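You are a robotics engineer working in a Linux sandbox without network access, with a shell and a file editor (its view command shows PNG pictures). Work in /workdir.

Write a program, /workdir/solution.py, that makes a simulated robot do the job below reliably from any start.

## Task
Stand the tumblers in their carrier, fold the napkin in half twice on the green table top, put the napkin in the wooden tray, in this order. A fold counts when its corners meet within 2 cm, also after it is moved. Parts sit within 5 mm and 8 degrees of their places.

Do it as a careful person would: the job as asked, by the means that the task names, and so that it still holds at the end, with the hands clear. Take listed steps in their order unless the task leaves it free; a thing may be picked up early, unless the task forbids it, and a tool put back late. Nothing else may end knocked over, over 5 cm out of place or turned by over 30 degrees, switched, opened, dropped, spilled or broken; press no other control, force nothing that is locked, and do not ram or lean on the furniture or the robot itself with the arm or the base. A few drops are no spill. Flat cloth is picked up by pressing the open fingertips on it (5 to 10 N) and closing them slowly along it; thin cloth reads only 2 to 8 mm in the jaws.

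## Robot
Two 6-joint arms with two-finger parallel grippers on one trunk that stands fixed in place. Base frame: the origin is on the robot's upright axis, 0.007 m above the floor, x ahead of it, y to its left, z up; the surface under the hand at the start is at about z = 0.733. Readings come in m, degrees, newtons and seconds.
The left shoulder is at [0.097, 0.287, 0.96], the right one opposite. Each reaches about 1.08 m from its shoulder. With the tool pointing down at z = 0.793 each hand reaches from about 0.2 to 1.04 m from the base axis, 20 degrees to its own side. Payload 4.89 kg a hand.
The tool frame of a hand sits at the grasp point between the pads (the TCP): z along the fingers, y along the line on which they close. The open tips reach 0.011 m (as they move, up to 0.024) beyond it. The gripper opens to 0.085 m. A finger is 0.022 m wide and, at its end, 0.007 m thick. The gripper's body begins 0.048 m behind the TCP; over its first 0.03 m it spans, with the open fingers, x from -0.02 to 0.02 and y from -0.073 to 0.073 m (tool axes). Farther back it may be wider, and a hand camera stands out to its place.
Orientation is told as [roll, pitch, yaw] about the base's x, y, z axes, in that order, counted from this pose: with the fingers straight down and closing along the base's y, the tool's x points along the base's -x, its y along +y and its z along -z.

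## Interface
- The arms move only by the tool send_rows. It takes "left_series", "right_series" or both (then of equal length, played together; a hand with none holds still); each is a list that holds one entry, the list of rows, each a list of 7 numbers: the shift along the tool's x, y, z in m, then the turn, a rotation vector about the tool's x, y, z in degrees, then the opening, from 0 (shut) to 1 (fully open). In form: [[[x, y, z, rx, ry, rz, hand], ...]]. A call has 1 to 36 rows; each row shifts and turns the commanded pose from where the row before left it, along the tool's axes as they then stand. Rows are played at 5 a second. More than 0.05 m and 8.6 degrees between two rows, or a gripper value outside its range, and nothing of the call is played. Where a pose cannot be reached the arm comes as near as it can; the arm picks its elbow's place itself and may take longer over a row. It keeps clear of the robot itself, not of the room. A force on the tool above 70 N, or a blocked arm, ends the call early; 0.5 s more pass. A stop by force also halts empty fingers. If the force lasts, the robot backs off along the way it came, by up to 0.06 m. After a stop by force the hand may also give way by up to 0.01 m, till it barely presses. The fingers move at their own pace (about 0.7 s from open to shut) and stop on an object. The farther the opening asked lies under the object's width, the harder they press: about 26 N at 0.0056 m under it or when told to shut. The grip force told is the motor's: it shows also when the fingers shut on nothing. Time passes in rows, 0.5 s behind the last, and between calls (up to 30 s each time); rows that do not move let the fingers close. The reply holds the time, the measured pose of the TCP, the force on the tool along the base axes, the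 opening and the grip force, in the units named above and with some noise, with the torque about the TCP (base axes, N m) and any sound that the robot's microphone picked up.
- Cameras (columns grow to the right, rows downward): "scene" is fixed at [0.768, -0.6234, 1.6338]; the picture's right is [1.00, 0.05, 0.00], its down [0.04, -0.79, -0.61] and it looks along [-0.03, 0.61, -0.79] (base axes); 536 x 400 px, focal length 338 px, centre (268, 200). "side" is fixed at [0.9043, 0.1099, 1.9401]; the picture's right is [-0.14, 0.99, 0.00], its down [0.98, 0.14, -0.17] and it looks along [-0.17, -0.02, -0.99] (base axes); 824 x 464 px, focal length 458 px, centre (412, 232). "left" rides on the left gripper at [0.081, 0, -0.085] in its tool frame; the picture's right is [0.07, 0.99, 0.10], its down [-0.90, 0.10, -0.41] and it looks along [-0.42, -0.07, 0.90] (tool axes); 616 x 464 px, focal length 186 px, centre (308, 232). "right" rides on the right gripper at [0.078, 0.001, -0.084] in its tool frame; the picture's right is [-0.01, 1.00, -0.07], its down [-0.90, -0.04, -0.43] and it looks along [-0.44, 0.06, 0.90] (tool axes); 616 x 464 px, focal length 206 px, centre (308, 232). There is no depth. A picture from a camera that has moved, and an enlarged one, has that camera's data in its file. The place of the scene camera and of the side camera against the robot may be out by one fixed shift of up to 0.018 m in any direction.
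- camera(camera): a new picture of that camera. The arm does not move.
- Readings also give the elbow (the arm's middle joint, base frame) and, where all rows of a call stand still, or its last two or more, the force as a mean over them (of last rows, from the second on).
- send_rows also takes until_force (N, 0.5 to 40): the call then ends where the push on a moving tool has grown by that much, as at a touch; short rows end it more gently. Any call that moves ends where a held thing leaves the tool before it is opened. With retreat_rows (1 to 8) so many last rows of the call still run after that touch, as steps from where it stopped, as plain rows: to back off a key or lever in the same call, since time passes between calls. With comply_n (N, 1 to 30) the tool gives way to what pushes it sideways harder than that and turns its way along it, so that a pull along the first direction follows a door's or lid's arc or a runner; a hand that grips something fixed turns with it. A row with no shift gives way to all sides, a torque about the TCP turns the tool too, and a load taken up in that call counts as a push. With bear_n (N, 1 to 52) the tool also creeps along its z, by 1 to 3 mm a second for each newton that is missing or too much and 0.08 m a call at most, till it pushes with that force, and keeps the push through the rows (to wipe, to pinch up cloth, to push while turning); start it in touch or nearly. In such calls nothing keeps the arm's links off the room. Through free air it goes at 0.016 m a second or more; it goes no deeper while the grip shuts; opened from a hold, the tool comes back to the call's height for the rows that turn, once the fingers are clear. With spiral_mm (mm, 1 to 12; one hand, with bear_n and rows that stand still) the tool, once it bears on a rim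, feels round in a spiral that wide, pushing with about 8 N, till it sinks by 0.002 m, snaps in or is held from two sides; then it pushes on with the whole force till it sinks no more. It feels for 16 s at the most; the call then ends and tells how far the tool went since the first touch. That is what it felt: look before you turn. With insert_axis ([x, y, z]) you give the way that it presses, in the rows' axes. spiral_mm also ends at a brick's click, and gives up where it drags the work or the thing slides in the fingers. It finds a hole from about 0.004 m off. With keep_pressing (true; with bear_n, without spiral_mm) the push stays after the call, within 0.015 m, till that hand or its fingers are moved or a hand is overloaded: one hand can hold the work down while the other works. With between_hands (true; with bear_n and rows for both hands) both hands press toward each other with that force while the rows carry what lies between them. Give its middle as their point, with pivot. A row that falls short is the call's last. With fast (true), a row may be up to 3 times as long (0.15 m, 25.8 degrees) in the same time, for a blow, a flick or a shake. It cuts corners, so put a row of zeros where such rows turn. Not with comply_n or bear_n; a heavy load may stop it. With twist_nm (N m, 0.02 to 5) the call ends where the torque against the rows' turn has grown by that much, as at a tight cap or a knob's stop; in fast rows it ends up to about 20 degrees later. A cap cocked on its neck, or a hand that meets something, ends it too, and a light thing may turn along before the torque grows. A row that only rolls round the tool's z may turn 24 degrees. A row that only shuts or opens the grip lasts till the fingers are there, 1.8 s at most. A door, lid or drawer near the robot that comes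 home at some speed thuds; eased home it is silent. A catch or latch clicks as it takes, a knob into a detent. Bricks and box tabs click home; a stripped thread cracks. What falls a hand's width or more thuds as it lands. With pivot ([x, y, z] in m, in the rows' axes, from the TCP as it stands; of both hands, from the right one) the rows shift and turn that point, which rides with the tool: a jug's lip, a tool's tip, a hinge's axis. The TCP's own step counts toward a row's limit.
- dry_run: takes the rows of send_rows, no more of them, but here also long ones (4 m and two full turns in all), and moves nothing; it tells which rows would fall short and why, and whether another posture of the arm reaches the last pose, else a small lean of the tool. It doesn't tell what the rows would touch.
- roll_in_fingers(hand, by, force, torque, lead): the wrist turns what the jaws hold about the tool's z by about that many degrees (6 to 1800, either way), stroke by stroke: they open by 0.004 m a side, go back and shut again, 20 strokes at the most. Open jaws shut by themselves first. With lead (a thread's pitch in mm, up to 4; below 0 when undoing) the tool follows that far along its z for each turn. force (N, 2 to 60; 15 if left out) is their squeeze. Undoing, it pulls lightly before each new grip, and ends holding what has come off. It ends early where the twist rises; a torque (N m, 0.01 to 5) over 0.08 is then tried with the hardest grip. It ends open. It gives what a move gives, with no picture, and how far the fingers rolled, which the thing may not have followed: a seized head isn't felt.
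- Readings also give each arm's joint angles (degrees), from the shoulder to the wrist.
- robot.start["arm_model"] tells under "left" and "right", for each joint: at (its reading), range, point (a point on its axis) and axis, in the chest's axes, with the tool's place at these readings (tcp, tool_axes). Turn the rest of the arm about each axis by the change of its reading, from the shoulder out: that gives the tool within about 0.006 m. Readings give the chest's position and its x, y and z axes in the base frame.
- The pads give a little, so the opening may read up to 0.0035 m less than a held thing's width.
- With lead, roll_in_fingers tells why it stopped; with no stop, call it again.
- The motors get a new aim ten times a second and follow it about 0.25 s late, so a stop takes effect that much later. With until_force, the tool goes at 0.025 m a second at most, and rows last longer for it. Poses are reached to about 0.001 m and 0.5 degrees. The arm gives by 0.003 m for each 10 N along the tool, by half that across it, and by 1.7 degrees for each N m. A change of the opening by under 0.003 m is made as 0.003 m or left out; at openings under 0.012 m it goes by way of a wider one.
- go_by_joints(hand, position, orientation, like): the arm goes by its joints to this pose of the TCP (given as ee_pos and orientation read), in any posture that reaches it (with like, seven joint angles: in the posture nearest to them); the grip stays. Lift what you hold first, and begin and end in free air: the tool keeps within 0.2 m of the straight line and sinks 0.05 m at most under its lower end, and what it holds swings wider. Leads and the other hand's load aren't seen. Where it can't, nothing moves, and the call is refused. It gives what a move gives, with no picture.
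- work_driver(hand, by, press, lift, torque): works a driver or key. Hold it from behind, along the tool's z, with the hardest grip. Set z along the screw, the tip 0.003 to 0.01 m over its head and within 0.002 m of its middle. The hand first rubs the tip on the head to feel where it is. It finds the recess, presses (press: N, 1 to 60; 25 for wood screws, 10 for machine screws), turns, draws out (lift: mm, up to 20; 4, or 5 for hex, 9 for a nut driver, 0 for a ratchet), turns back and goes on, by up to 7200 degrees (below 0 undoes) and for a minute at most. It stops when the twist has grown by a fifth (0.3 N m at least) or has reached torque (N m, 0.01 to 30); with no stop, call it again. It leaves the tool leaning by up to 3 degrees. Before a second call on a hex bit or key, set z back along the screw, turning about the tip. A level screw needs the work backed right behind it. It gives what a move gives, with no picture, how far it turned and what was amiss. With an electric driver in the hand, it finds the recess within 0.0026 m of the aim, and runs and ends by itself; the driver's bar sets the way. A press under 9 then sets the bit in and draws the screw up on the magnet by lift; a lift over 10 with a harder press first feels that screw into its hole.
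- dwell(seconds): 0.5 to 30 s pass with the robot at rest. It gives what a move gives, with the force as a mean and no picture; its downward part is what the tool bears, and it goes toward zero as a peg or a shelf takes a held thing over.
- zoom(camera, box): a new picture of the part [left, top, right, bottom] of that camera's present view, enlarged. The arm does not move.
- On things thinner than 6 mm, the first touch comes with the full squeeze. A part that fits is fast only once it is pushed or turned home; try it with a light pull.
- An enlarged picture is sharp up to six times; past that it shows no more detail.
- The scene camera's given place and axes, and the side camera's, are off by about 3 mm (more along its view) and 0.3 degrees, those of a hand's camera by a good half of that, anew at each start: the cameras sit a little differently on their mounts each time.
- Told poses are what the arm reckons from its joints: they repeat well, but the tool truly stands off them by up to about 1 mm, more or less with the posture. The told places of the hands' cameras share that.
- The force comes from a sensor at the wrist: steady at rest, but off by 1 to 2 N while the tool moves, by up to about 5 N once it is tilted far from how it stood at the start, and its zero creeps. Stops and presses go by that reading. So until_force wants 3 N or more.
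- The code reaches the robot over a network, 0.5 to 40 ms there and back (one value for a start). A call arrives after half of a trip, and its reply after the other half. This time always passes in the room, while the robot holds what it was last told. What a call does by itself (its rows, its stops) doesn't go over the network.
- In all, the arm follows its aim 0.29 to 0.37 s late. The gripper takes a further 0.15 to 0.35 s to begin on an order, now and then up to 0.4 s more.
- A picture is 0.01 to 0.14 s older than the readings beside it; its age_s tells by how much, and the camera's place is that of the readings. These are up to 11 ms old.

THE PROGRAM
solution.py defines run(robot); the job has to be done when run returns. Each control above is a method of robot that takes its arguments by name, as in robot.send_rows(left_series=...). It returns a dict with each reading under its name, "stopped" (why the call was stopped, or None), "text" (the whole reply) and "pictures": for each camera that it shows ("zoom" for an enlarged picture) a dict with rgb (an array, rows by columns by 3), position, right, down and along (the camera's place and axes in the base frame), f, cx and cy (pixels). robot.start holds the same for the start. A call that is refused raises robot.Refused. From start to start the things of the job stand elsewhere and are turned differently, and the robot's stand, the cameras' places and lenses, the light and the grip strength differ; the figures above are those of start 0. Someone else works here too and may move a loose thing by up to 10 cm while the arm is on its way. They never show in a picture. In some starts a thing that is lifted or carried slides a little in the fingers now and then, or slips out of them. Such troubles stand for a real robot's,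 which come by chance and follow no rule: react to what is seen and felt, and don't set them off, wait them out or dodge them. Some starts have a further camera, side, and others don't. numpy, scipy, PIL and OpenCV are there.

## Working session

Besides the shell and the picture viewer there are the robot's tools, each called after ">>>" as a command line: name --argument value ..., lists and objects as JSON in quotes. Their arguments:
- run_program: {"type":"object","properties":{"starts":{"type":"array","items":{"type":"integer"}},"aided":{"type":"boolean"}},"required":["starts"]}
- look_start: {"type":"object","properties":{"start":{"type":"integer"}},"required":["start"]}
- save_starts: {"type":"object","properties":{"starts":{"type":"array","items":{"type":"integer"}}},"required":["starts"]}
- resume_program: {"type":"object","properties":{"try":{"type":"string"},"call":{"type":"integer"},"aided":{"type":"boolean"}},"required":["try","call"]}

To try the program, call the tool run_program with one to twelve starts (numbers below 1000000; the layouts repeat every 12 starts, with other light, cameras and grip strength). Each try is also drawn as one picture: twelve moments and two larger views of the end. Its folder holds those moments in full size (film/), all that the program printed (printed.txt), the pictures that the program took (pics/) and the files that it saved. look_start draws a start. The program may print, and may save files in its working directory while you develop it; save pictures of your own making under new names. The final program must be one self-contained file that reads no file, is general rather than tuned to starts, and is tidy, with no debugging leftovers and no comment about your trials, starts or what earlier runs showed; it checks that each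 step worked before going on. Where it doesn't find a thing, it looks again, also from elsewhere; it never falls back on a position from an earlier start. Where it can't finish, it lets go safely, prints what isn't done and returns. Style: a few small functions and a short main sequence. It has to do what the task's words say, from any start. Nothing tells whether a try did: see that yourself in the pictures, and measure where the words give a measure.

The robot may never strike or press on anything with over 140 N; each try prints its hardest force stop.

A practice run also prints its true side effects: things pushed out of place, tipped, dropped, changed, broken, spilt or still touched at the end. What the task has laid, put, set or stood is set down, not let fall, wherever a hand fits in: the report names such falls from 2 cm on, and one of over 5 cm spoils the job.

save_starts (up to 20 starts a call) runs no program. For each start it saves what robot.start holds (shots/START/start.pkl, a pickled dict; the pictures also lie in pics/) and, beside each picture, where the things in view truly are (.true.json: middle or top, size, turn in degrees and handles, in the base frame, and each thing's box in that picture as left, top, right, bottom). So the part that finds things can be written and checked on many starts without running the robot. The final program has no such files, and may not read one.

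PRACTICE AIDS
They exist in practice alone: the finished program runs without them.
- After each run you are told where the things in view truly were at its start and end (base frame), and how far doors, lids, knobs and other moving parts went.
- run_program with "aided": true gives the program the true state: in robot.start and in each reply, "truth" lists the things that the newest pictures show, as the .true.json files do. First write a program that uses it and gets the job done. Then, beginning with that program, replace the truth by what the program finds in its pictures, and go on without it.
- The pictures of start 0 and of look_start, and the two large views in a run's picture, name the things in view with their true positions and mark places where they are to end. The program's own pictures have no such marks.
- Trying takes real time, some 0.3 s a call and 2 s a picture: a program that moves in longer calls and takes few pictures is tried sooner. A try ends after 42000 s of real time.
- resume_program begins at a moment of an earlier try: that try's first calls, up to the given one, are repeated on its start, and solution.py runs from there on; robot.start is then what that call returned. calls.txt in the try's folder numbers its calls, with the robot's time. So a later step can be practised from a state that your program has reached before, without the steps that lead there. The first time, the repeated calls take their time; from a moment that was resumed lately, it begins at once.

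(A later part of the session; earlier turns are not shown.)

```bash
cd /workdir && sed -n 520,1080p solution.py; cat m31.py
```

```text
def set_edge(rig, left, right):
    rig.origin = rig.origin + rig.axes @ at((left + right) / 2, 0)
    rig.axes = rig.axes @ spin("z", bearing(left - right) - 90)


def touch_table(rig, hand):
    """Feel for the height of the top at the barest spot near the edge."""
    view = rig.look(hand)
    cells = grid([0.1, view.place[1]], [0.15, 0.35], 0.005)
    spot = tips(at(cells.reshape(-1, 2)[bare_room(view, cells).argmax()], 0), attitude(0), 0)
    rig.go({hand: shifted(spot, UP * 0.16)}, {hand: shifted(spot, UP * 0.04)})
    if rig.move({hand: shifted(spot, UP * -0.04)}, step=0.003, until_force=3):
        raise Trouble("the table top is not to be felt")
    rig.origin = rig.origin + UP * (rig.pose(hand).tcp - spot.tcp)
    rig.rise([hand], 0.16)


def find_table(rig):
    """Move the frame onto the table and learn how far each camera sits off its told place."""
    set_edge(rig, *see_edge(rig, 0, 0.45))
    touch_table(rig, "right")
    turned, ahead, opposed = (see_edge(rig, yaw, 0.27) for yaw in (90, 0, -90))
    edge = (turned + opposed) / 2
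    for i, hand in enumerate(SIDE):
        rig.camera_error[hand] = rig.camera_error[hand] + [edge[i, 0] - ahead[i, 0], opposed[i, 0] - edge[i, 0], 0]
    set_edge(rig, *edge)


# ---------------------------------------------------------------- the tumblers

HAND = "left"
LOW, LIFT = 0.032, 0.105  # how high a tumbler is carried over the bare table, and over other things
FILLING_REACH = 0.987  # from the shoulder to the farthest hole that the hand can fill
QUARTER_TURN = (35 - LYING, 35)


def obstacles(tea, but=None):
    """Points on the carrier and on the tumblers' rims."""
    centre, k = tea.carrier[:2], tea.carrier.size
    knob = [circle(centre, 0.011 * k, z * k, 8) for z in KNOB_Z - np.array([0, 0.012, 0.024])]
    rims = [circle(place, RIM_R * k, (RIM_Z + SEAT_Z) * k, 24) for place in tea.places if place is not but]
    return np.concatenate([circle(centre, PLATE_R * k, PLATE_Z * k), *knob, *rims])


def clearance(pose, points):
    """The least distance between the hand and these points; below 0 where they meet."""
    boxes, points = hand_boxes(pose.width)[:, None], (points - pose.tcp) @ pose.axes
    points[:, 1] = abs(points[:, 1])
    out = np.maximum(boxes[:, :, 0] - points, points - boxes[:, :, 1])
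    return (np.linalg.norm(np.maximum(out, 0), axis=2) + np.minimum(out.max(2), 0)).min()


def by_rim(foot, size, yaw, hold, spare):
    """The pose with the fingers on both sides of an upright tumbler; a hold is a lean and a depth past the rim."""
    axes, across = attitude(yaw, hold[0]), 2 * RIM_R * size
    return tips(foot + UP * RIM_Z * size + axes[:, 2] * hold[1], axes, across + spare, across)


def by_waist(place, size, lying, axes):
    """The pose with the fingers on both sides of a tumbler's middle."""
    across = (RIM_R + FOOT_R) * size
    return tips(at(place, (across if lying else RIM_Z * size) / 2) + axes[:, 2] * 0.01, axes, across + 0.028, across)


def roomiest(rig, foot, size, points, holds, spare):
    """The merit, yaw and hold with which the hand best fits round a tumbler that stands there."""
    options = []
    for hold in holds:
        for yaw in range(-120, 121, 6):
            pose = by_rim(foot, size, yaw, hold, spare)
            if rig.reaches(HAND, pose) and rig.reaches(HAND, shifted(pose, UP * 0.11)):
                room = min(clearance(shifted(pose, UP * up), points) for up in (0, 0.02))
                ease = 0.3 * hold[1] - 1.2e-4 * abs(hold[0]) - 1e-5 * abs(yaw)
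                options.append((min(3 * room, room, 0.01) + ease, yaw, hold))
    return max(options, default=(-1, 0, holds[0]))


def bare_spot(rig, tea, tumbler):
    """A place on the table with room to set a tumbler down and turn it over."""
    cells = grid([0.15, tea.carrier.y], [0.2, 0.45], 0.005)
    room, points = bare_room(tea.view, cells)[::4, ::4], obstacles(tea, tumbler.place)
    options = []
    for spot, bare in zip(cells[::4, ::4][room > 0.04], room[room > 0.04]):
        poses = [by_waist(spot, tea.carrier.size, True, attitude(0, lean)) for lean in QUARTER_TURN]
        if all(rig.reaches(HAND, pose) for pose in poses):
            merit = min(0.09, bare, *[clearance(pose, points) + 0.04 for pose in poses])
            options.append((merit - 0.02 * np.linalg.norm(spot - tumbler.place), *spot))
    if not options:
        raise Trouble("there is no bare place for the tumbler")
    return max(options)[1:]


def shut_on(rig, across):
    rig.grip([HAND], across - 0.016, rows=2)
    if not rig.holds(HAND):
        raise Trouble("the fingers shut on nothing")


def carry(rig, way, step=0.03):
    rig.go(*[{HAND: pose} for pose in way], step=step)
    if not rig.holds(HAND):
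        raise Trouble("the tumbler slipped from the fingers")


def lift(rig, by=LOW):
    carry(rig, [rig.within_reach(HAND, shifted(rig.pose(HAND), UP * by))], 0.02)


def way_round(rig, carrier, pose):
    """Poses from above the hand to above this one, on the shorter side of the knob that the arm can pass."""
    def polar(point):
        out = point.tcp[:2] - carrier[:2]
        return [np.linalg.norm(out), bearing(out), max(point.tcp[2], pose.tcp[2] + LIFT), yaw_of(point)]

    start, end, ways = polar(rig.pose(HAND)), polar(pose), []
    short = wrap(end[1] - start[1])
    for sweep in (short, short - 360 * np.sign(short)):
        end[1] = start[1] + sweep
        way = [Pose(at(carrier[:2] + radius * unit(angle), z), spin("z", yaw - end[3]) @ pose.axes, rig.width[HAND])
               for radius, angle, z, yaw in np.linspace(start, end, 11)]
        ways.append([rig.within_reach(HAND, point) for point in way])
    return max(ways, key=lambda way: min(0.052, *[polar(point)[0] for point in way]))


def kept_low(way, z, size, points):
    """The way, at the height z until hand or tumbler would come near these points."""
    def clear(pose):
        beside = np.linalg.norm(points[:, :2] - pose.tcp[:2], axis=1).min() - RIM_R * size
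        return beside > 0.024 and clearance(pose, points) > 0.01

    low = list(takewhile(clear, [pose._replace(tcp=at(pose.tcp[:2], z)) for pose in way]))
    return low[1:] if len(low) == len(way) else low[1:] + way[max(len(low) - 1, 0):]


def bring_over(rig, tea, tumbler, pose):
    way = way_round(rig, tea.carrier, pose)
    carry(rig, kept_low(way, rig.pose(HAND).tcp[2], tea.carrier.size, obstacles(tea, tumbler.place)))


def lower(rig, pose):
    """Bring the held tumbler down to the pose until it touches; returns how much too high that is."""
    pose = pose._replace(width=rig.width[HAND])
    carry(rig, [shifted(pose, UP * min(rig.pose(HAND).tcp[2] - pose.tcp[2], 0.055))], 0.02)
    rig.move({HAND: shifted(pose, UP * -0.008)}, step=0.005, until_force=5)
    return rig.pose(HAND).tcp[2] - pose.tcp[2]


def release(rig, width):
    rig.grip([HAND], width, rows=2)
    rig.go({HAND: shifted(rig.pose(HAND), UP * 0.09)}, step=0.02)


def pick_tumbler(rig, place, size, yaw, hold):
    pose = by_rim(at(place, 0), size, yaw, hold, 0.02)
    rig.travel(HAND, shifted(pose, UP * 0.12), shifted(pose, UP * (hold[1] + 0.03)))
    seen = near(find_rims(rig.look(HAND), size, grid(place, 0.06, 0.001)), place, 0.014)
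    if not seen:
        raise Trouble("the tumbler is no longer where it was")
    pose = shifted(pose, at(seen[0] - place, 0))
    rig.go({HAND: shifted(pose, UP * (hold[1] + 0.012))})
    rig.go({HAND: pose}, until_force=6)
    shut_on(rig, 2 * RIM_R * size)
    lift(rig)


def seat_tumbler(rig, tea, tumbler, pose):
    """Carry the tumbler over its hole, take a closer look, and feel round until it sinks in."""
    bring_over(rig, tea, tumbler, pose)
    view = rig.look(HAND)
    if carrier_moved(view, tea.carrier):
        raise Trouble("the carrier is no longer where it was")
    correction = np.subtract(fitted(view, tea.carrier, 2) or tea.carrier, tea.carrier)[:2]
    for aside in (0, *(0.005 * unit(144 * np.arange(5)))):
        if lower(rig, shifted(pose, at(correction + aside, 0))) < 0.019:
            return release(rig, pose.width)
        lift(rig, 0.008)
    raise Trouble("the tumbler did not go into its hole")


def set_aside(rig, tea, tumbler, hold):
    rig.rise([HAND], LIFT + RIM_Z)
    view = rig.look(HAND)
    if carrier_moved(view, tea.carrier):
        tea = tea._replace(carrier=find_carrier(view) or tea.carrier)
    pose = by_rim(at(bare_spot(rig, tea, tumbler), 0), tea.carrier.size, 0, hold, 0.02)
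    bring_over(rig, tea, tumbler, pose)
    lower(rig, pose)
    release(rig, pose.width)


def plan_tumbler(rig, tea, tumblers):
    """The farthest clear hole, the tumbler that is easiest to take, and how to hold it at both."""
    k = tea.carrier.size
    hole = max(tea.free, key=lambda hole: hole[0] - len(near(tea.places, hole, 0.055 * k)))
    options = []
    for hold in [(lean, depth) for lean in range(-30, 31, 5) for depth in (0.018, 0.028)]:
        options.append(roomiest(rig, at(hole, SEAT_Z), k, obstacles(tea), [hold], 0.007))
    for _, hole_yaw, hold in sorted(options, reverse=True):
        picks = [roomiest(rig, at(t.place, 0), k, obstacles(tea, t.place), [hold], 0.02) for t in tumblers]
        i = np.argmax([pick[0] - 0.01 * np.linalg.norm(t.place - hole) for pick, t in zip(picks, tumblers)])
        if picks[i][0] > -0.01:
            return tumblers[i], picks[i][1], hole, hole_yaw, hold
    raise Trouble("the hand fits round no tumbler")


def see_tumbler(rig, place, size):
    def find(view):
        tumblers = find_tumblers(view, size, grid(place, 0.07, 0.001))
        return min(tumblers, key=lambda tumbler: np.linalg.norm(tumbler.place - place), default=None)

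    return seek(rig, HAND, find, place + [0.03, 0], 0.3, "tumbler")


def right_tumbler(rig, tea, fallen):
    """Take a fallen tumbler to a bare spot and give it a quarter turn toward upright."""
    k, spot = tea.carrier.size, bare_spot(rig, tea, fallen)
    tumbler = see_tumbler(rig, fallen.place, k)
    lying, yaw = tumbler.tilt == LYING, wrap(tumbler.mouth, 180)
    grips = [by_waist(tumbler.place, k, lying, spin("y", -lean) @ attitude(yaw)) for lean in range(0, 31, 3)]
    pose = next((pose for pose in grips if rig.reaches(HAND, pose)), grips[-1])
    rig.travel(HAND, shifted(pose, UP * 0.15), shifted(pose, UP * 0.08))
    if not rig.move({HAND: pose}, until_force=5):
        rig.move({HAND: shifted(rig.pose(HAND), UP * 0.008)})
    shut_on(rig, 2 * FOOT_R * k)
    lift(rig)
    pose = by_waist(spot, k, lying, spin("z", -yaw) @ pose.axes)
    bring_over(rig, tea, fallen, pose)
    lower(rig, pose)
    if tumbler.tilt:
        before, after = QUARTER_TURN if wrap(tumbler.mouth) == yaw else QUARTER_TURN[::-1]
        rig.grip([HAND], pose.width, rows=2)
        rig.go({HAND: by_waist(spot, k, lying, attitude(0, before))})
        shut_on(rig, 2 * FOOT_R * k)
        lift(rig, 0.045)
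        lower(rig, by_waist(spot, k, not lying, attitude(0, after)))
    release(rig, pose.width)


def free_place(tea, point, distance):
    """The place at this distance from the point to which the carrier has the shortest free way."""
    centre = np.array(tea.carrier[:2])
    places = point + distance * unit(bearing(centre - point) + np.arange(-6, 7))
    tint = tea.view.sample(circle(np.linspace([centre], places, 4), 1.1 * PLATE_R * tea.carrier.size, 0))
    free = (is_green(tint) | is_blue(tint)).mean((0, 2))
    return places[np.argmax(free - 0.2 * np.linalg.norm(places - centre, axis=1))]


def slide_carrier(rig, carrier, place):
    """Take the carrier by its knob and slide it to the place."""
    above = at(carrier[:2], KNOB_Z * carrier.size + 0.08)
    pose = first_in_reach(rig, [{HAND: Pose(above, attitude(0, lean), 0.05)} for lean in range(0, 36, 5)])[HAND]
    rig.travel(HAND, pose, shifted(pose, UP * -0.045))
    rig.go({HAND: shifted(pose, UP * -0.09)}, until_force=6)
    shut_on(rig, 0.018)
    rig.go({HAND: shifted(rig.pose(HAND), at(place - carrier[:2], 0))}, until_force=15)
    release(rig, pose.width)


def recover(rig, tea, fallen, misses):
    """Right a fallen tumbler or, where that has failed close beside the carrier, make room for the hand."""
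    plate = PLATE_R * tea.carrier.size
    if misses and 0 < np.linalg.norm(fallen.place - tea.carrier[:2]) - plate < 0.055:
        slide_carrier(rig, tea.carrier, free_place(tea, fallen.place, plate + 0.065))
    else:
        right_tumbler(rig, tea, fallen)


def stand_tumbler(rig, tried):
    """Bring one more tumbler, from a least tried place, toward its hole; true once all stand in the carrier."""
    tea = seek(rig, HAND, find_tea_set, [0.24, 0.36], 0.58, "whole tea set")
    if not tea.free:
        return True
    misses = [len(near(tried, tumbler.place, 0.01)) for tumbler in tea.loose]
    loose = [tumbler for tumbler, count in zip(tea.loose, misses) if count == min(misses)]
    upright = [tumbler for tumbler in loose if not tumbler.tilt]
    if not upright or min(misses) % 3 == 2:
        tried.append(loose[0].place)
        return recover(rig, tea, loose[0], min(misses))
    shoulder = rig.shoulder(HAND)[:2]
    if np.linalg.norm(tea.free - shoulder, axis=1).max() > FILLING_REACH:
        return slide_carrier(rig, tea.carrier, free_place(tea, shoulder, FILLING_REACH - PLATE_R))
    tumbler, yaw, hole, hole_yaw, hold = plan_tumbler(rig, tea, upright)
    tried.append(tumbler.place)
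    try:
        pick_tumbler(rig, tumbler.place, tea.carrier.size, yaw, hold)
        seat_tumbler(rig, tea, tumbler, by_rim(at(hole, SEAT_Z), tea.carrier.size, hole_yaw, hold, 0.007))
    finally:
        if rig.holds(HAND):
            set_aside(rig, tea, tumbler, hold)


# ---------------------------------------------------------------- the napkin

OVERHANG = 0.024  # how far the cloth is slid over the table's edge
STAND_OFF = 0.005  # from that edge to the fingertips
BITE = OVERHANG - STAND_OFF
INSET = 0.02  # from the cloth's side to the fingers' middle
SLACK = 0.02  # how much larger than its half a folded cloth may look
OFF_CENTRE = 0.0025  # the four layers' middle lies this much nearer the free corners than their outline's
TRAIL, TOW_Z = 0.15, 0.024  # a drawn napkin swivels this far behind a hand that is this high


def slide(rig, cloth, presses, centre, *steps):
    """Press open fingers on the cloth and move it; each step is its centre's place and its turn."""
    def poses(place, turn, z):
        return {hand: tips(at(place, z) + spin("z", turn) @ at(spot - centre, 0), attitude(yaw + turn), 0.076)
                for hand, (spot, yaw) in presses.items()}

    rig.go(poses(centre, 0, 0.14), poses(centre, 0, 0.035))
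    tint = rig.look("right").sample(at(cloth[None, ::7], 0.003))
    if is_green(tint).sum() > 0.1 * np.isfinite(tint[..., 0]).sum():
        raise Trouble("the napkin is no longer where it was")
    free = rig.push(presses)
    rig.move(poses(centre, 0, 0.004), until_force=4)
    for _ in range(5):
        rig.grip(presses, 0.076, rows=3, bear_n=5)
        if min(rig.push(presses) - free) > 2.5:
            break
    z = np.mean([rig.pose(hand).tcp[2] for hand in presses]) - tip_reach(0.076)
    path, last = [], np.array([*centre, 0])
    for place, turn in steps:
        path += list(np.linspace(last, [*place, turn], 2 + int(abs(turn - last[2]) / 7))[1:])
        last = path[-1]
    rig.move(*[poses(point[:2], point[2], z) for point in path], step=0.015, bear_n=5)
    rig.rise(presses, 0.12)


def see_napkin(rig, lane, height=0.5):
    """The napkin's points, once all of it lies on the table."""
    for _ in range(4):
        cloth = seek(rig, "right", find_napkin, [0.42 * height, lane], height, "napkin")
        if cloth[:, 0].min() > 0:
            return cloth
        middle = cloth.mean(0)
        slide(rig, cloth, {"right": (middle * [1.3, 1], 0)}, middle, (middle + [0.06, 0], 0))
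    raise Trouble("the napkin hangs over the table's edge")


def bring_to_edge(rig, cloth, lane):
    """Slide the cloth until its near edge stands out over the table's; returns the y of its two sides."""
    turn = frame_round(cloth).turn
    left, right = (corner(cloth, turn, [-1, side]) for side in (1, -1))
    middle, width, turn = (left + right) / 2, np.linalg.norm(left - right), bearing(left - right) - 90
    spread = {"left": width / 2 - 0.07, "right": 0.07 - width / 2} if width > 0.3 else {"right": 0}
    presses = {hand: (middle + 0.055 * unit(turn) + across * unit(turn + 90), turn) for hand, across in spread.items()}
    slide(rig, cloth, presses, middle, ([-OVERHANG, lane], -turn))
    seen = [find_napkin(rig.look(hand)) for hand in presses]
    if any(cloth is None or cloth[:, 0].min() > -OVERHANG / 2 for cloth in seen):
        raise Trouble("the napkin does not stand out over the table's edge")
    brims = [cloth[abs(cloth[:, 0] - 0.017) < 0.013, 1] for cloth in seen]
    ys = np.array([brims[0].max(initial=lane), brims[-1].min(initial=lane)])
    if abs(ys - lane - [width / 2, -width / 2]).max() > 0.018:
        raise Trouble("the napkin did not follow the fingers")
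    return ys


def pinch(point, yaw, lean, width=0.0, splay=0.0, heading=0.0):
    """A pose with one finger over the other and the lower one's tip at this point."""
    slope = spin("z", heading) @ spin("y", -lean)
    return tips(point + slope[:, 0] * width / 2, slope @ spin("x", splay) @ attitude(yaw), width)


def hem(xs, ys, z, lean, width=0.0):
    """Both hands side by side on the cloth's edge; their wrists spread where that is short."""
    splay = 15 if ys[0] - ys[1] < 0.22 else 0
    return {hand: pinch(np.array([x, y, z]), -90 * side, lean, width, -side * splay)
            for (hand, side), x, y in zip(SIDE.items(), np.broadcast_to(xs, 2), ys)}


def check_hold(rig, hands):
    if not all(rig.holds(hand) for hand in hands):
        raise Trouble("the napkin is not between the fingers")


def take_overhang(rig, held):
    """Scoop up what stands out over the table's edge and shut on it; held(x, z, width) gives the poses."""
    rig.go(held(-0.035, 0.12, 0.046), held(-0.035, -0.024, 0.046))
    rig.go(held(-STAND_OFF, -0.024, 0.046), held(-STAND_OFF, 0.001, 0.046), step=0.01)
    rig.go(held(-STAND_OFF, 0.001, 0.02), step=0.01)
    shut = held(-STAND_OFF, 0.004, 0)
    rig.move(shut, shut, shut, step=0.01)
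    rig.go(held(-STAND_OFF, 0.02, 0))
    check_hold(rig, shut)


def let_go(rig, hands, heading):
    """Open the fingers and draw the lower one out from under the cloth's edge, toward the heading."""
    rig.grip(hands, 0.03, rows=2)
    rig.move({hand: shifted(rig.pose(hand), at(0.02 * unit(heading), 0.012)) for hand in hands}, step=0.008)
    rig.rise(hands, 0.12)


def see_ends(rig, ys, way):
    """The two free corners of the half that lies on the table."""
    check_hold(rig, SIDE)
    seen = [find_napkin(rig.look(hand), grid([0.12 + 0.07 * way, y], [0.065, 0.08], CELL)) for hand, y in zip(SIDE, ys)]
    if any(cloth is None for cloth in seen):
        raise Trouble("the napkin's lower half is not to be seen")
    return np.array([corner(cloth, 0, [way, side]) for cloth, side in zip(seen, SIDE.values())])


def lay_over(rig, ys, way):
    """Lay the raised half on the lying one, which ends ahead (way 1) or toward the robot (way -1)."""
    for short, z in ((0.04, 0.074), (0.006, 0.015)):
        ends = see_ends(rig, ys, way)
        xs, ys = ends[:, 0] - way * (BITE + short), ys + (ends[:, 1] - ys).mean()
        stages = [hem(xs, ys, z, -way * lean) for lean in range(30, 0, -2)]
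        rig.go(first_in_reach(rig, stages), step=0.012)
    let_go(rig, SIDE, 90 - 90 * way)
    park(rig, "left")


def first_fold(rig, ys, length):
    """Lift the napkin so that it hangs smooth, draw its far edge up onto the table and lay the near edge on it."""
    hang, half, crease = length - BITE, length / 2 - BITE, 0.03 + length / 2
    take_overhang(rig, lambda x, z, width: hem(x, ys, z, 55, width))
    way = [(0.06, 0.25), (0.02, hang + 0.03), (-0.06, hang + 0.03), (-0.06, hang - 0.07)]
    rig.go(hem(0.03, ys, 0.09, 45), *[hem(x, ys, z, 30) for x, z in way], step=0.025)
    rig.go(hem(crease + 0.057, ys, half, 30), step=0.02)
    rig.go(hem(crease + 0.015, ys, half - 0.005, 30), hem(crease - 0.24 * half, ys, 0.82 * half, 18), step=0.015)
    lay_over(rig, ys, -1)


def second_fold(rig, ys, length):
    """Raise the strip's near half, drawing the other within reach, and lay it over."""
    half = length / 2 - BITE
    take_overhang(rig, lambda x, z, width: hem(x, ys, z, 55, width))
    rig.go(hem(-0.08, ys, 0.72 * half, 35), hem(0.04, ys, 0.85 * half, 5), step=0.015)
    lay_over(rig, ys, 1)


def check_quarter(shape, side):
    if shape.sides.max() > side / 2 + SLACK:
        raise Trouble("the napkin's corners do not meet")


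def fold_napkin(rig, lane, side):
    """Take the napkin one stage further; true once it is folded twice."""
    cloth = see_napkin(rig, lane)
    shape = frame_round(cloth)
    if len(cloth) * CELL ** 2 < 0.7 * shape.sides.prod() or shape.sides.min() < 0.4 * side:
        raise Trouble("the napkin lies crumpled")
    deep, wide = shape.sides > 0.75 * side
    if wide and shape.sides[0] < side / 2 + SLACK:
        middle = [side / 2 + 0.015, lane]
        slide(rig, cloth, {"right": (shape.centre, shape.turn)}, shape.centre, (middle, 0), (middle, 95 - shape.turn))
    elif deep or wide:
        ys = bring_to_edge(rig, cloth, lane) + [-INSET, INSET]
        (first_fold if wide else second_fold)(rig, ys, side)
    else:
        check_quarter(shape, side)
    return not (deep or wide)


def turn_corners_near(rig, lane):
    """Turn the folded napkin so that its four free corners point at the robot; true once it lies so."""
    cloth = see_napkin(rig, lane, 0.35)
    square, middle = frame_round(cloth), [0.14, lane]
    if abs(square.turn) > 30:
        return True
    slide(rig, cloth, {"right": (square.centre, 90)}, square.centre, (middle, 0), (middle, -138 - square.turn))


def towing(tail, heading, z, lean=30):
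    """The hand at the front corner of a napkin that trails toward the heading and swivels about the tail."""
    return pinch(at(tail - (TRAIL - 0.65 * (z - TOW_Z)) * unit(heading), z), -90, lean, heading=heading)


def diagonal(rig, lane, tray):
    """The heading of the tray's diagonal along which the hand can draw the napkin in most directly."""
    straight = bearing([TRAIL - STAND_OFF, lane] - tray.centre)
    headings = sorted(tray.turn + np.array([-45, 45, 135]), key=lambda heading: abs(heading - straight))
    ends = [towing(tray.centre + 0.05 * unit(heading), heading, TOW_Z, 15) for heading in headings]
    return headings[np.argmax([rig.reaches("right", pose) for pose in ends])]


def way_into(rig, tail, end, heading):
    """Stages that draw the napkin over the tray's rim until its tail lies at the end, toward the heading."""
    t = (1 - unit(np.arange(6, 181, 6))[:, 0]) / 2
    track = interpolate.CubicHermiteSpline([0, 1], [tail, end], [-0.15 * unit(0), -0.2 * unit(heading)])
    way = zip(track(t), bearing(-track(t, 1).T), TOW_Z + 0.065 * abs(np.sin(np.pi * t)) ** 0.7)
    return [first_in_reach(rig, [{"right": towing(*point, lean)} for lean in range(35, -20, -2)]) for point in way]


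def carry_to_tray(rig, lane, tray, heading):
    """Take the napkin by its four free corners and draw it, lying flat, into the tray."""
    cloth = see_napkin(rig, lane, 0.35)
    square = frame_round(cloth)
    tip = min((corner(cloth, square.turn, [-1, side]) - square.centre for side in (1, -1)), key=lambda tip: tip[0])
    ahead, turn = np.linalg.norm(tip) - 0.031, wrap(180 - bearing(tip))
    slide(rig, cloth, {"right": (square.centre, -turn)}, square.centre, ([ahead - STAND_OFF, lane], turn))
    take_overhang(rig, lambda x, z, width: {"right": pinch(np.array([x, lane, z]), -90, 55, width)})
    end = tray.centre + (TRAIL - ahead + 0.016) * unit(heading)
    rig.go(*way_into(rig, [TRAIL - STAND_OFF, lane], end, heading), step=0.015)
    let_go(rig, ["right"], heading + 180)


def put_in_tray(rig, lane, side):
    """Take the napkin to the tray, or straighten it there; true once it lies in its middle."""
    for within in (0.002, 0.002, 0.003, 0.004):
        tray = seek(rig, "right", find_tray, [0.27, lane - 0.37], 0.45, "tray")
        cloth, heading = find_napkin(rig.look("right"), tray=tray), diagonal(rig, lane, tray)
        if cloth is None or not near([cloth.mean(0)], tray.centre, 0.15):
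            return carry_to_tray(rig, lane, tray, heading)
        square = frame_round(cloth)
        middle, askew = square.centre - OFF_CENTRE * unit(heading), wrap(tray.turn - square.turn, 90)
        if abs(askew) < 5 and near([middle], tray.centre, within):
            check_quarter(square, side)
            return True
        slide(rig, cloth, {"right": (middle, 0)}, middle, (tray.centre, askew))
    raise Trouble("the napkin is not in the tray's middle")


# ---------------------------------------------------------------- the job

def free_hands(rig):
    """Set down on the table whatever is still held, open the fingers and park the hands."""
    held = {hand: rig.pose(hand) for hand in SIDE if rig.holds(hand)}
    if held:
        rig.rise(held, 0.06)
        rig.move({hand: shifted(rig.pose(hand), [max(0.04 - pose.tcp[0], 0), 0, 0]) for hand, pose in held.items()})
        rig.move({hand: shifted(rig.pose(hand), UP * -rig.pose(hand).tcp[2]) for hand in held}, until_force=5)
        rig.grip(held, min(max(map(rig.gap, held)) + 0.02, OPEN), rows=2)
    park(rig, *SIDE)


def persist(rig, step, *known):
    """Repeat a step, which begins by looking, until it finds its work done; then park the hands."""
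    failures = 0
    for _ in range(24):
        try:
            if step(rig, *known):
                return park(rig, *SIDE)
            failures = 0
        except (Trouble, rig.robot.Refused) as trouble:
            failures += 1
            if failures == 5:
                raise
            print(f"Looking again, because {trouble}.")
            free_hands(rig)
    raise Trouble("repeated tries did not help")


def run(robot):
    rig, undone = Rig(robot), ["the tumblers", "the folds", "the napkin in the tray"]
    try:
        find_table(rig)
        park(rig, "right")
        persist(rig, stand_tumbler, [])
        undone.pop(0)
        lane = seek(rig, "right", find_lane, [0.22, 0], 0.6, "napkin")
        side = frame_round(see_napkin(rig, lane, 0.58)).sides.min()
        persist(rig, fold_napkin, lane, side)
        undone.pop(0)
        persist(rig, turn_corners_near, lane)
        persist(rig, put_in_tray, lane, side)
    except (Trouble, robot.Refused) as trouble:
        print(f"Not done, because {trouble}: {', '.join(undone)}.")
        free_hands(rig)
from m25 import report
D={
272:([0.942,0.376],86,[[0.89,0.412],[0.947,0.438],[0.884,0.35],[0.938,0.315],[0.992,0.341],[1.0,0.403]],[0.905,-0.365],[[0.942,-0.47,0.755],[0.943,-0.474,0.749],[0.944,-0.478,0.744],[0.938,-0.471,0.754]],[0.904,-0.365],-116),
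273:([0.965,0.446],-26,[[0.968,0.384],[0.912,0.412],[0.907,0.473],[1.017,0.483],[0.96,0.51],[1.021,0.417]],[0.813,-0.24],[[0.901,-0.315,0.754],[0.901,-0.316,0.753],[0.9,-0.316,0.752],[0.895,-0.314,0.756]],[0.809,-0.239],-85),
274:([0.921,0.421],24,[[0.978,0.448],[0.862,0.395],[0.87,0.459],[0.926,0.484],[0.973,0.383],[0.913,0.358]],[0.877,-0.325],[[0.91,-0.437,0.753],[0.907,-0.438,0.752],[0.908,-0.439,0.751],[0.908,-0.435,0.755]],[0.877,-0.323],-117),
275:([0.895,0.373],117,[[0.857,0.317],[0.864,0.434],[0.827,0.377],[0.923,0.313],[0.96,0.369],[0.93,0.43]],[0.855,-0.327],[[0.921,-0.42,0.745],[0.924,-0.423,0.744],[0.924,-0.425,0.743],[0.916,-0.421,0.747]],[0.854,-0.327],-100),
276:([0.935,0.447],-46,[[0.978,0.403],[0.889,0.492],[0.951,0.507],[0.872,0.431],[0.917,0.387],[0.995,0.463]],[0.805,-0.297],[[0.866,-0.396,0.74],[0.867,-0.398,0.739],[0.872,-0.398,0.738],[0.859,-0.397,0.742]],[0.808,-0.298],-103),
277:([0.91,0.454],-89,[[0.909,0.391],[0.855,0.421],[0.963,0.486],[0.964,0.423],[0.854,0.485],[0.908,0.517]],[0.845,-0.251],[[0.765,-0.338,0.755],[0.764,-0.337,0.755],[0.764,-0.338,0.754],[0.764,-0.333,0.757]],[0.843,-0.249],-88),
278:([0.897,0.402],96,[[0.904,0.337],[0.843,0.363],[0.836,0.431],[0.952,0.44],[0.958,0.376],[0.89,0.468]],[0.897,-0.291],[[0.874,-0.406,0.754],[0.874,-0.406,0.753],[0.875,-0.407,0.751],[0.87,-0.404,0.757]],[0.897,-0.291],-57),
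279:([0.891,0.333],-178,[[0.861,0.279],[0.856,0.386],[0.827,0.33],[0.923,0.282],[0.953,0.336],[0.919,0.389]],[0.857,-0.318],[[0.784,-0.41,0.745],[0.789,-0.416,0.743],[0.79,-0.414,0.742],[0.784,-0.406,0.747]],[0.859,-0.317],-82),
280:([0.888,0.51],-154,[[0.883,0.447],[0.83,0.482],[0.834,0.546],[0.94,0.475],[0.892,0.574],[0.946,0.539]],[0.816,-0.228],[[0.847,-0.341,0.743],[0.847,-0.341,0.742],[0.846,-0.343,0.741],[0.844,-0.341,0.746]],[0.815,-0.228],-120),
281:([0.94,0.17],-68,[[0.917,0.229],[0.903,0.121],[0.979,0.22],[0.965,0.113],[1.002,0.163],[0.879,0.18]],[0.838,-0.529],[[0.784,-0.63,0.745],[0.78,-0.631,0.744],[0.783,-0.634,0.744],[0.783,-0.627,0.746]],[0.837,-0.527],-74),
282:([0.954,0.39],-153,[[0.956,0.461],[0.948,0.32],[0.889,0.358],[1.012,0.351],[0.895,0.428],[1.017,0.421]],[0.84,-0.39],[[0.919,-0.467,0.744],[0.92,-0.472,0.742],[0.925,-0.472,0.741],[0.912,-0.467,0.745]],[0.842,-0.39],-90),
283:([0.943,0.331],148,[[0.882,0.301],[0.945,0.401],[0.94,0.264],[1.0,0.295],[1.003,0.364],[0.886,0.369]],[0.881,-0.515],[[0.865,-0.631,0.739],[0.864,-0.631,0.738],[0.865,-0.632,0.737],[0.863,-0.629,0.741]],[0.878,-0.514],-53),
}
report(D)
```

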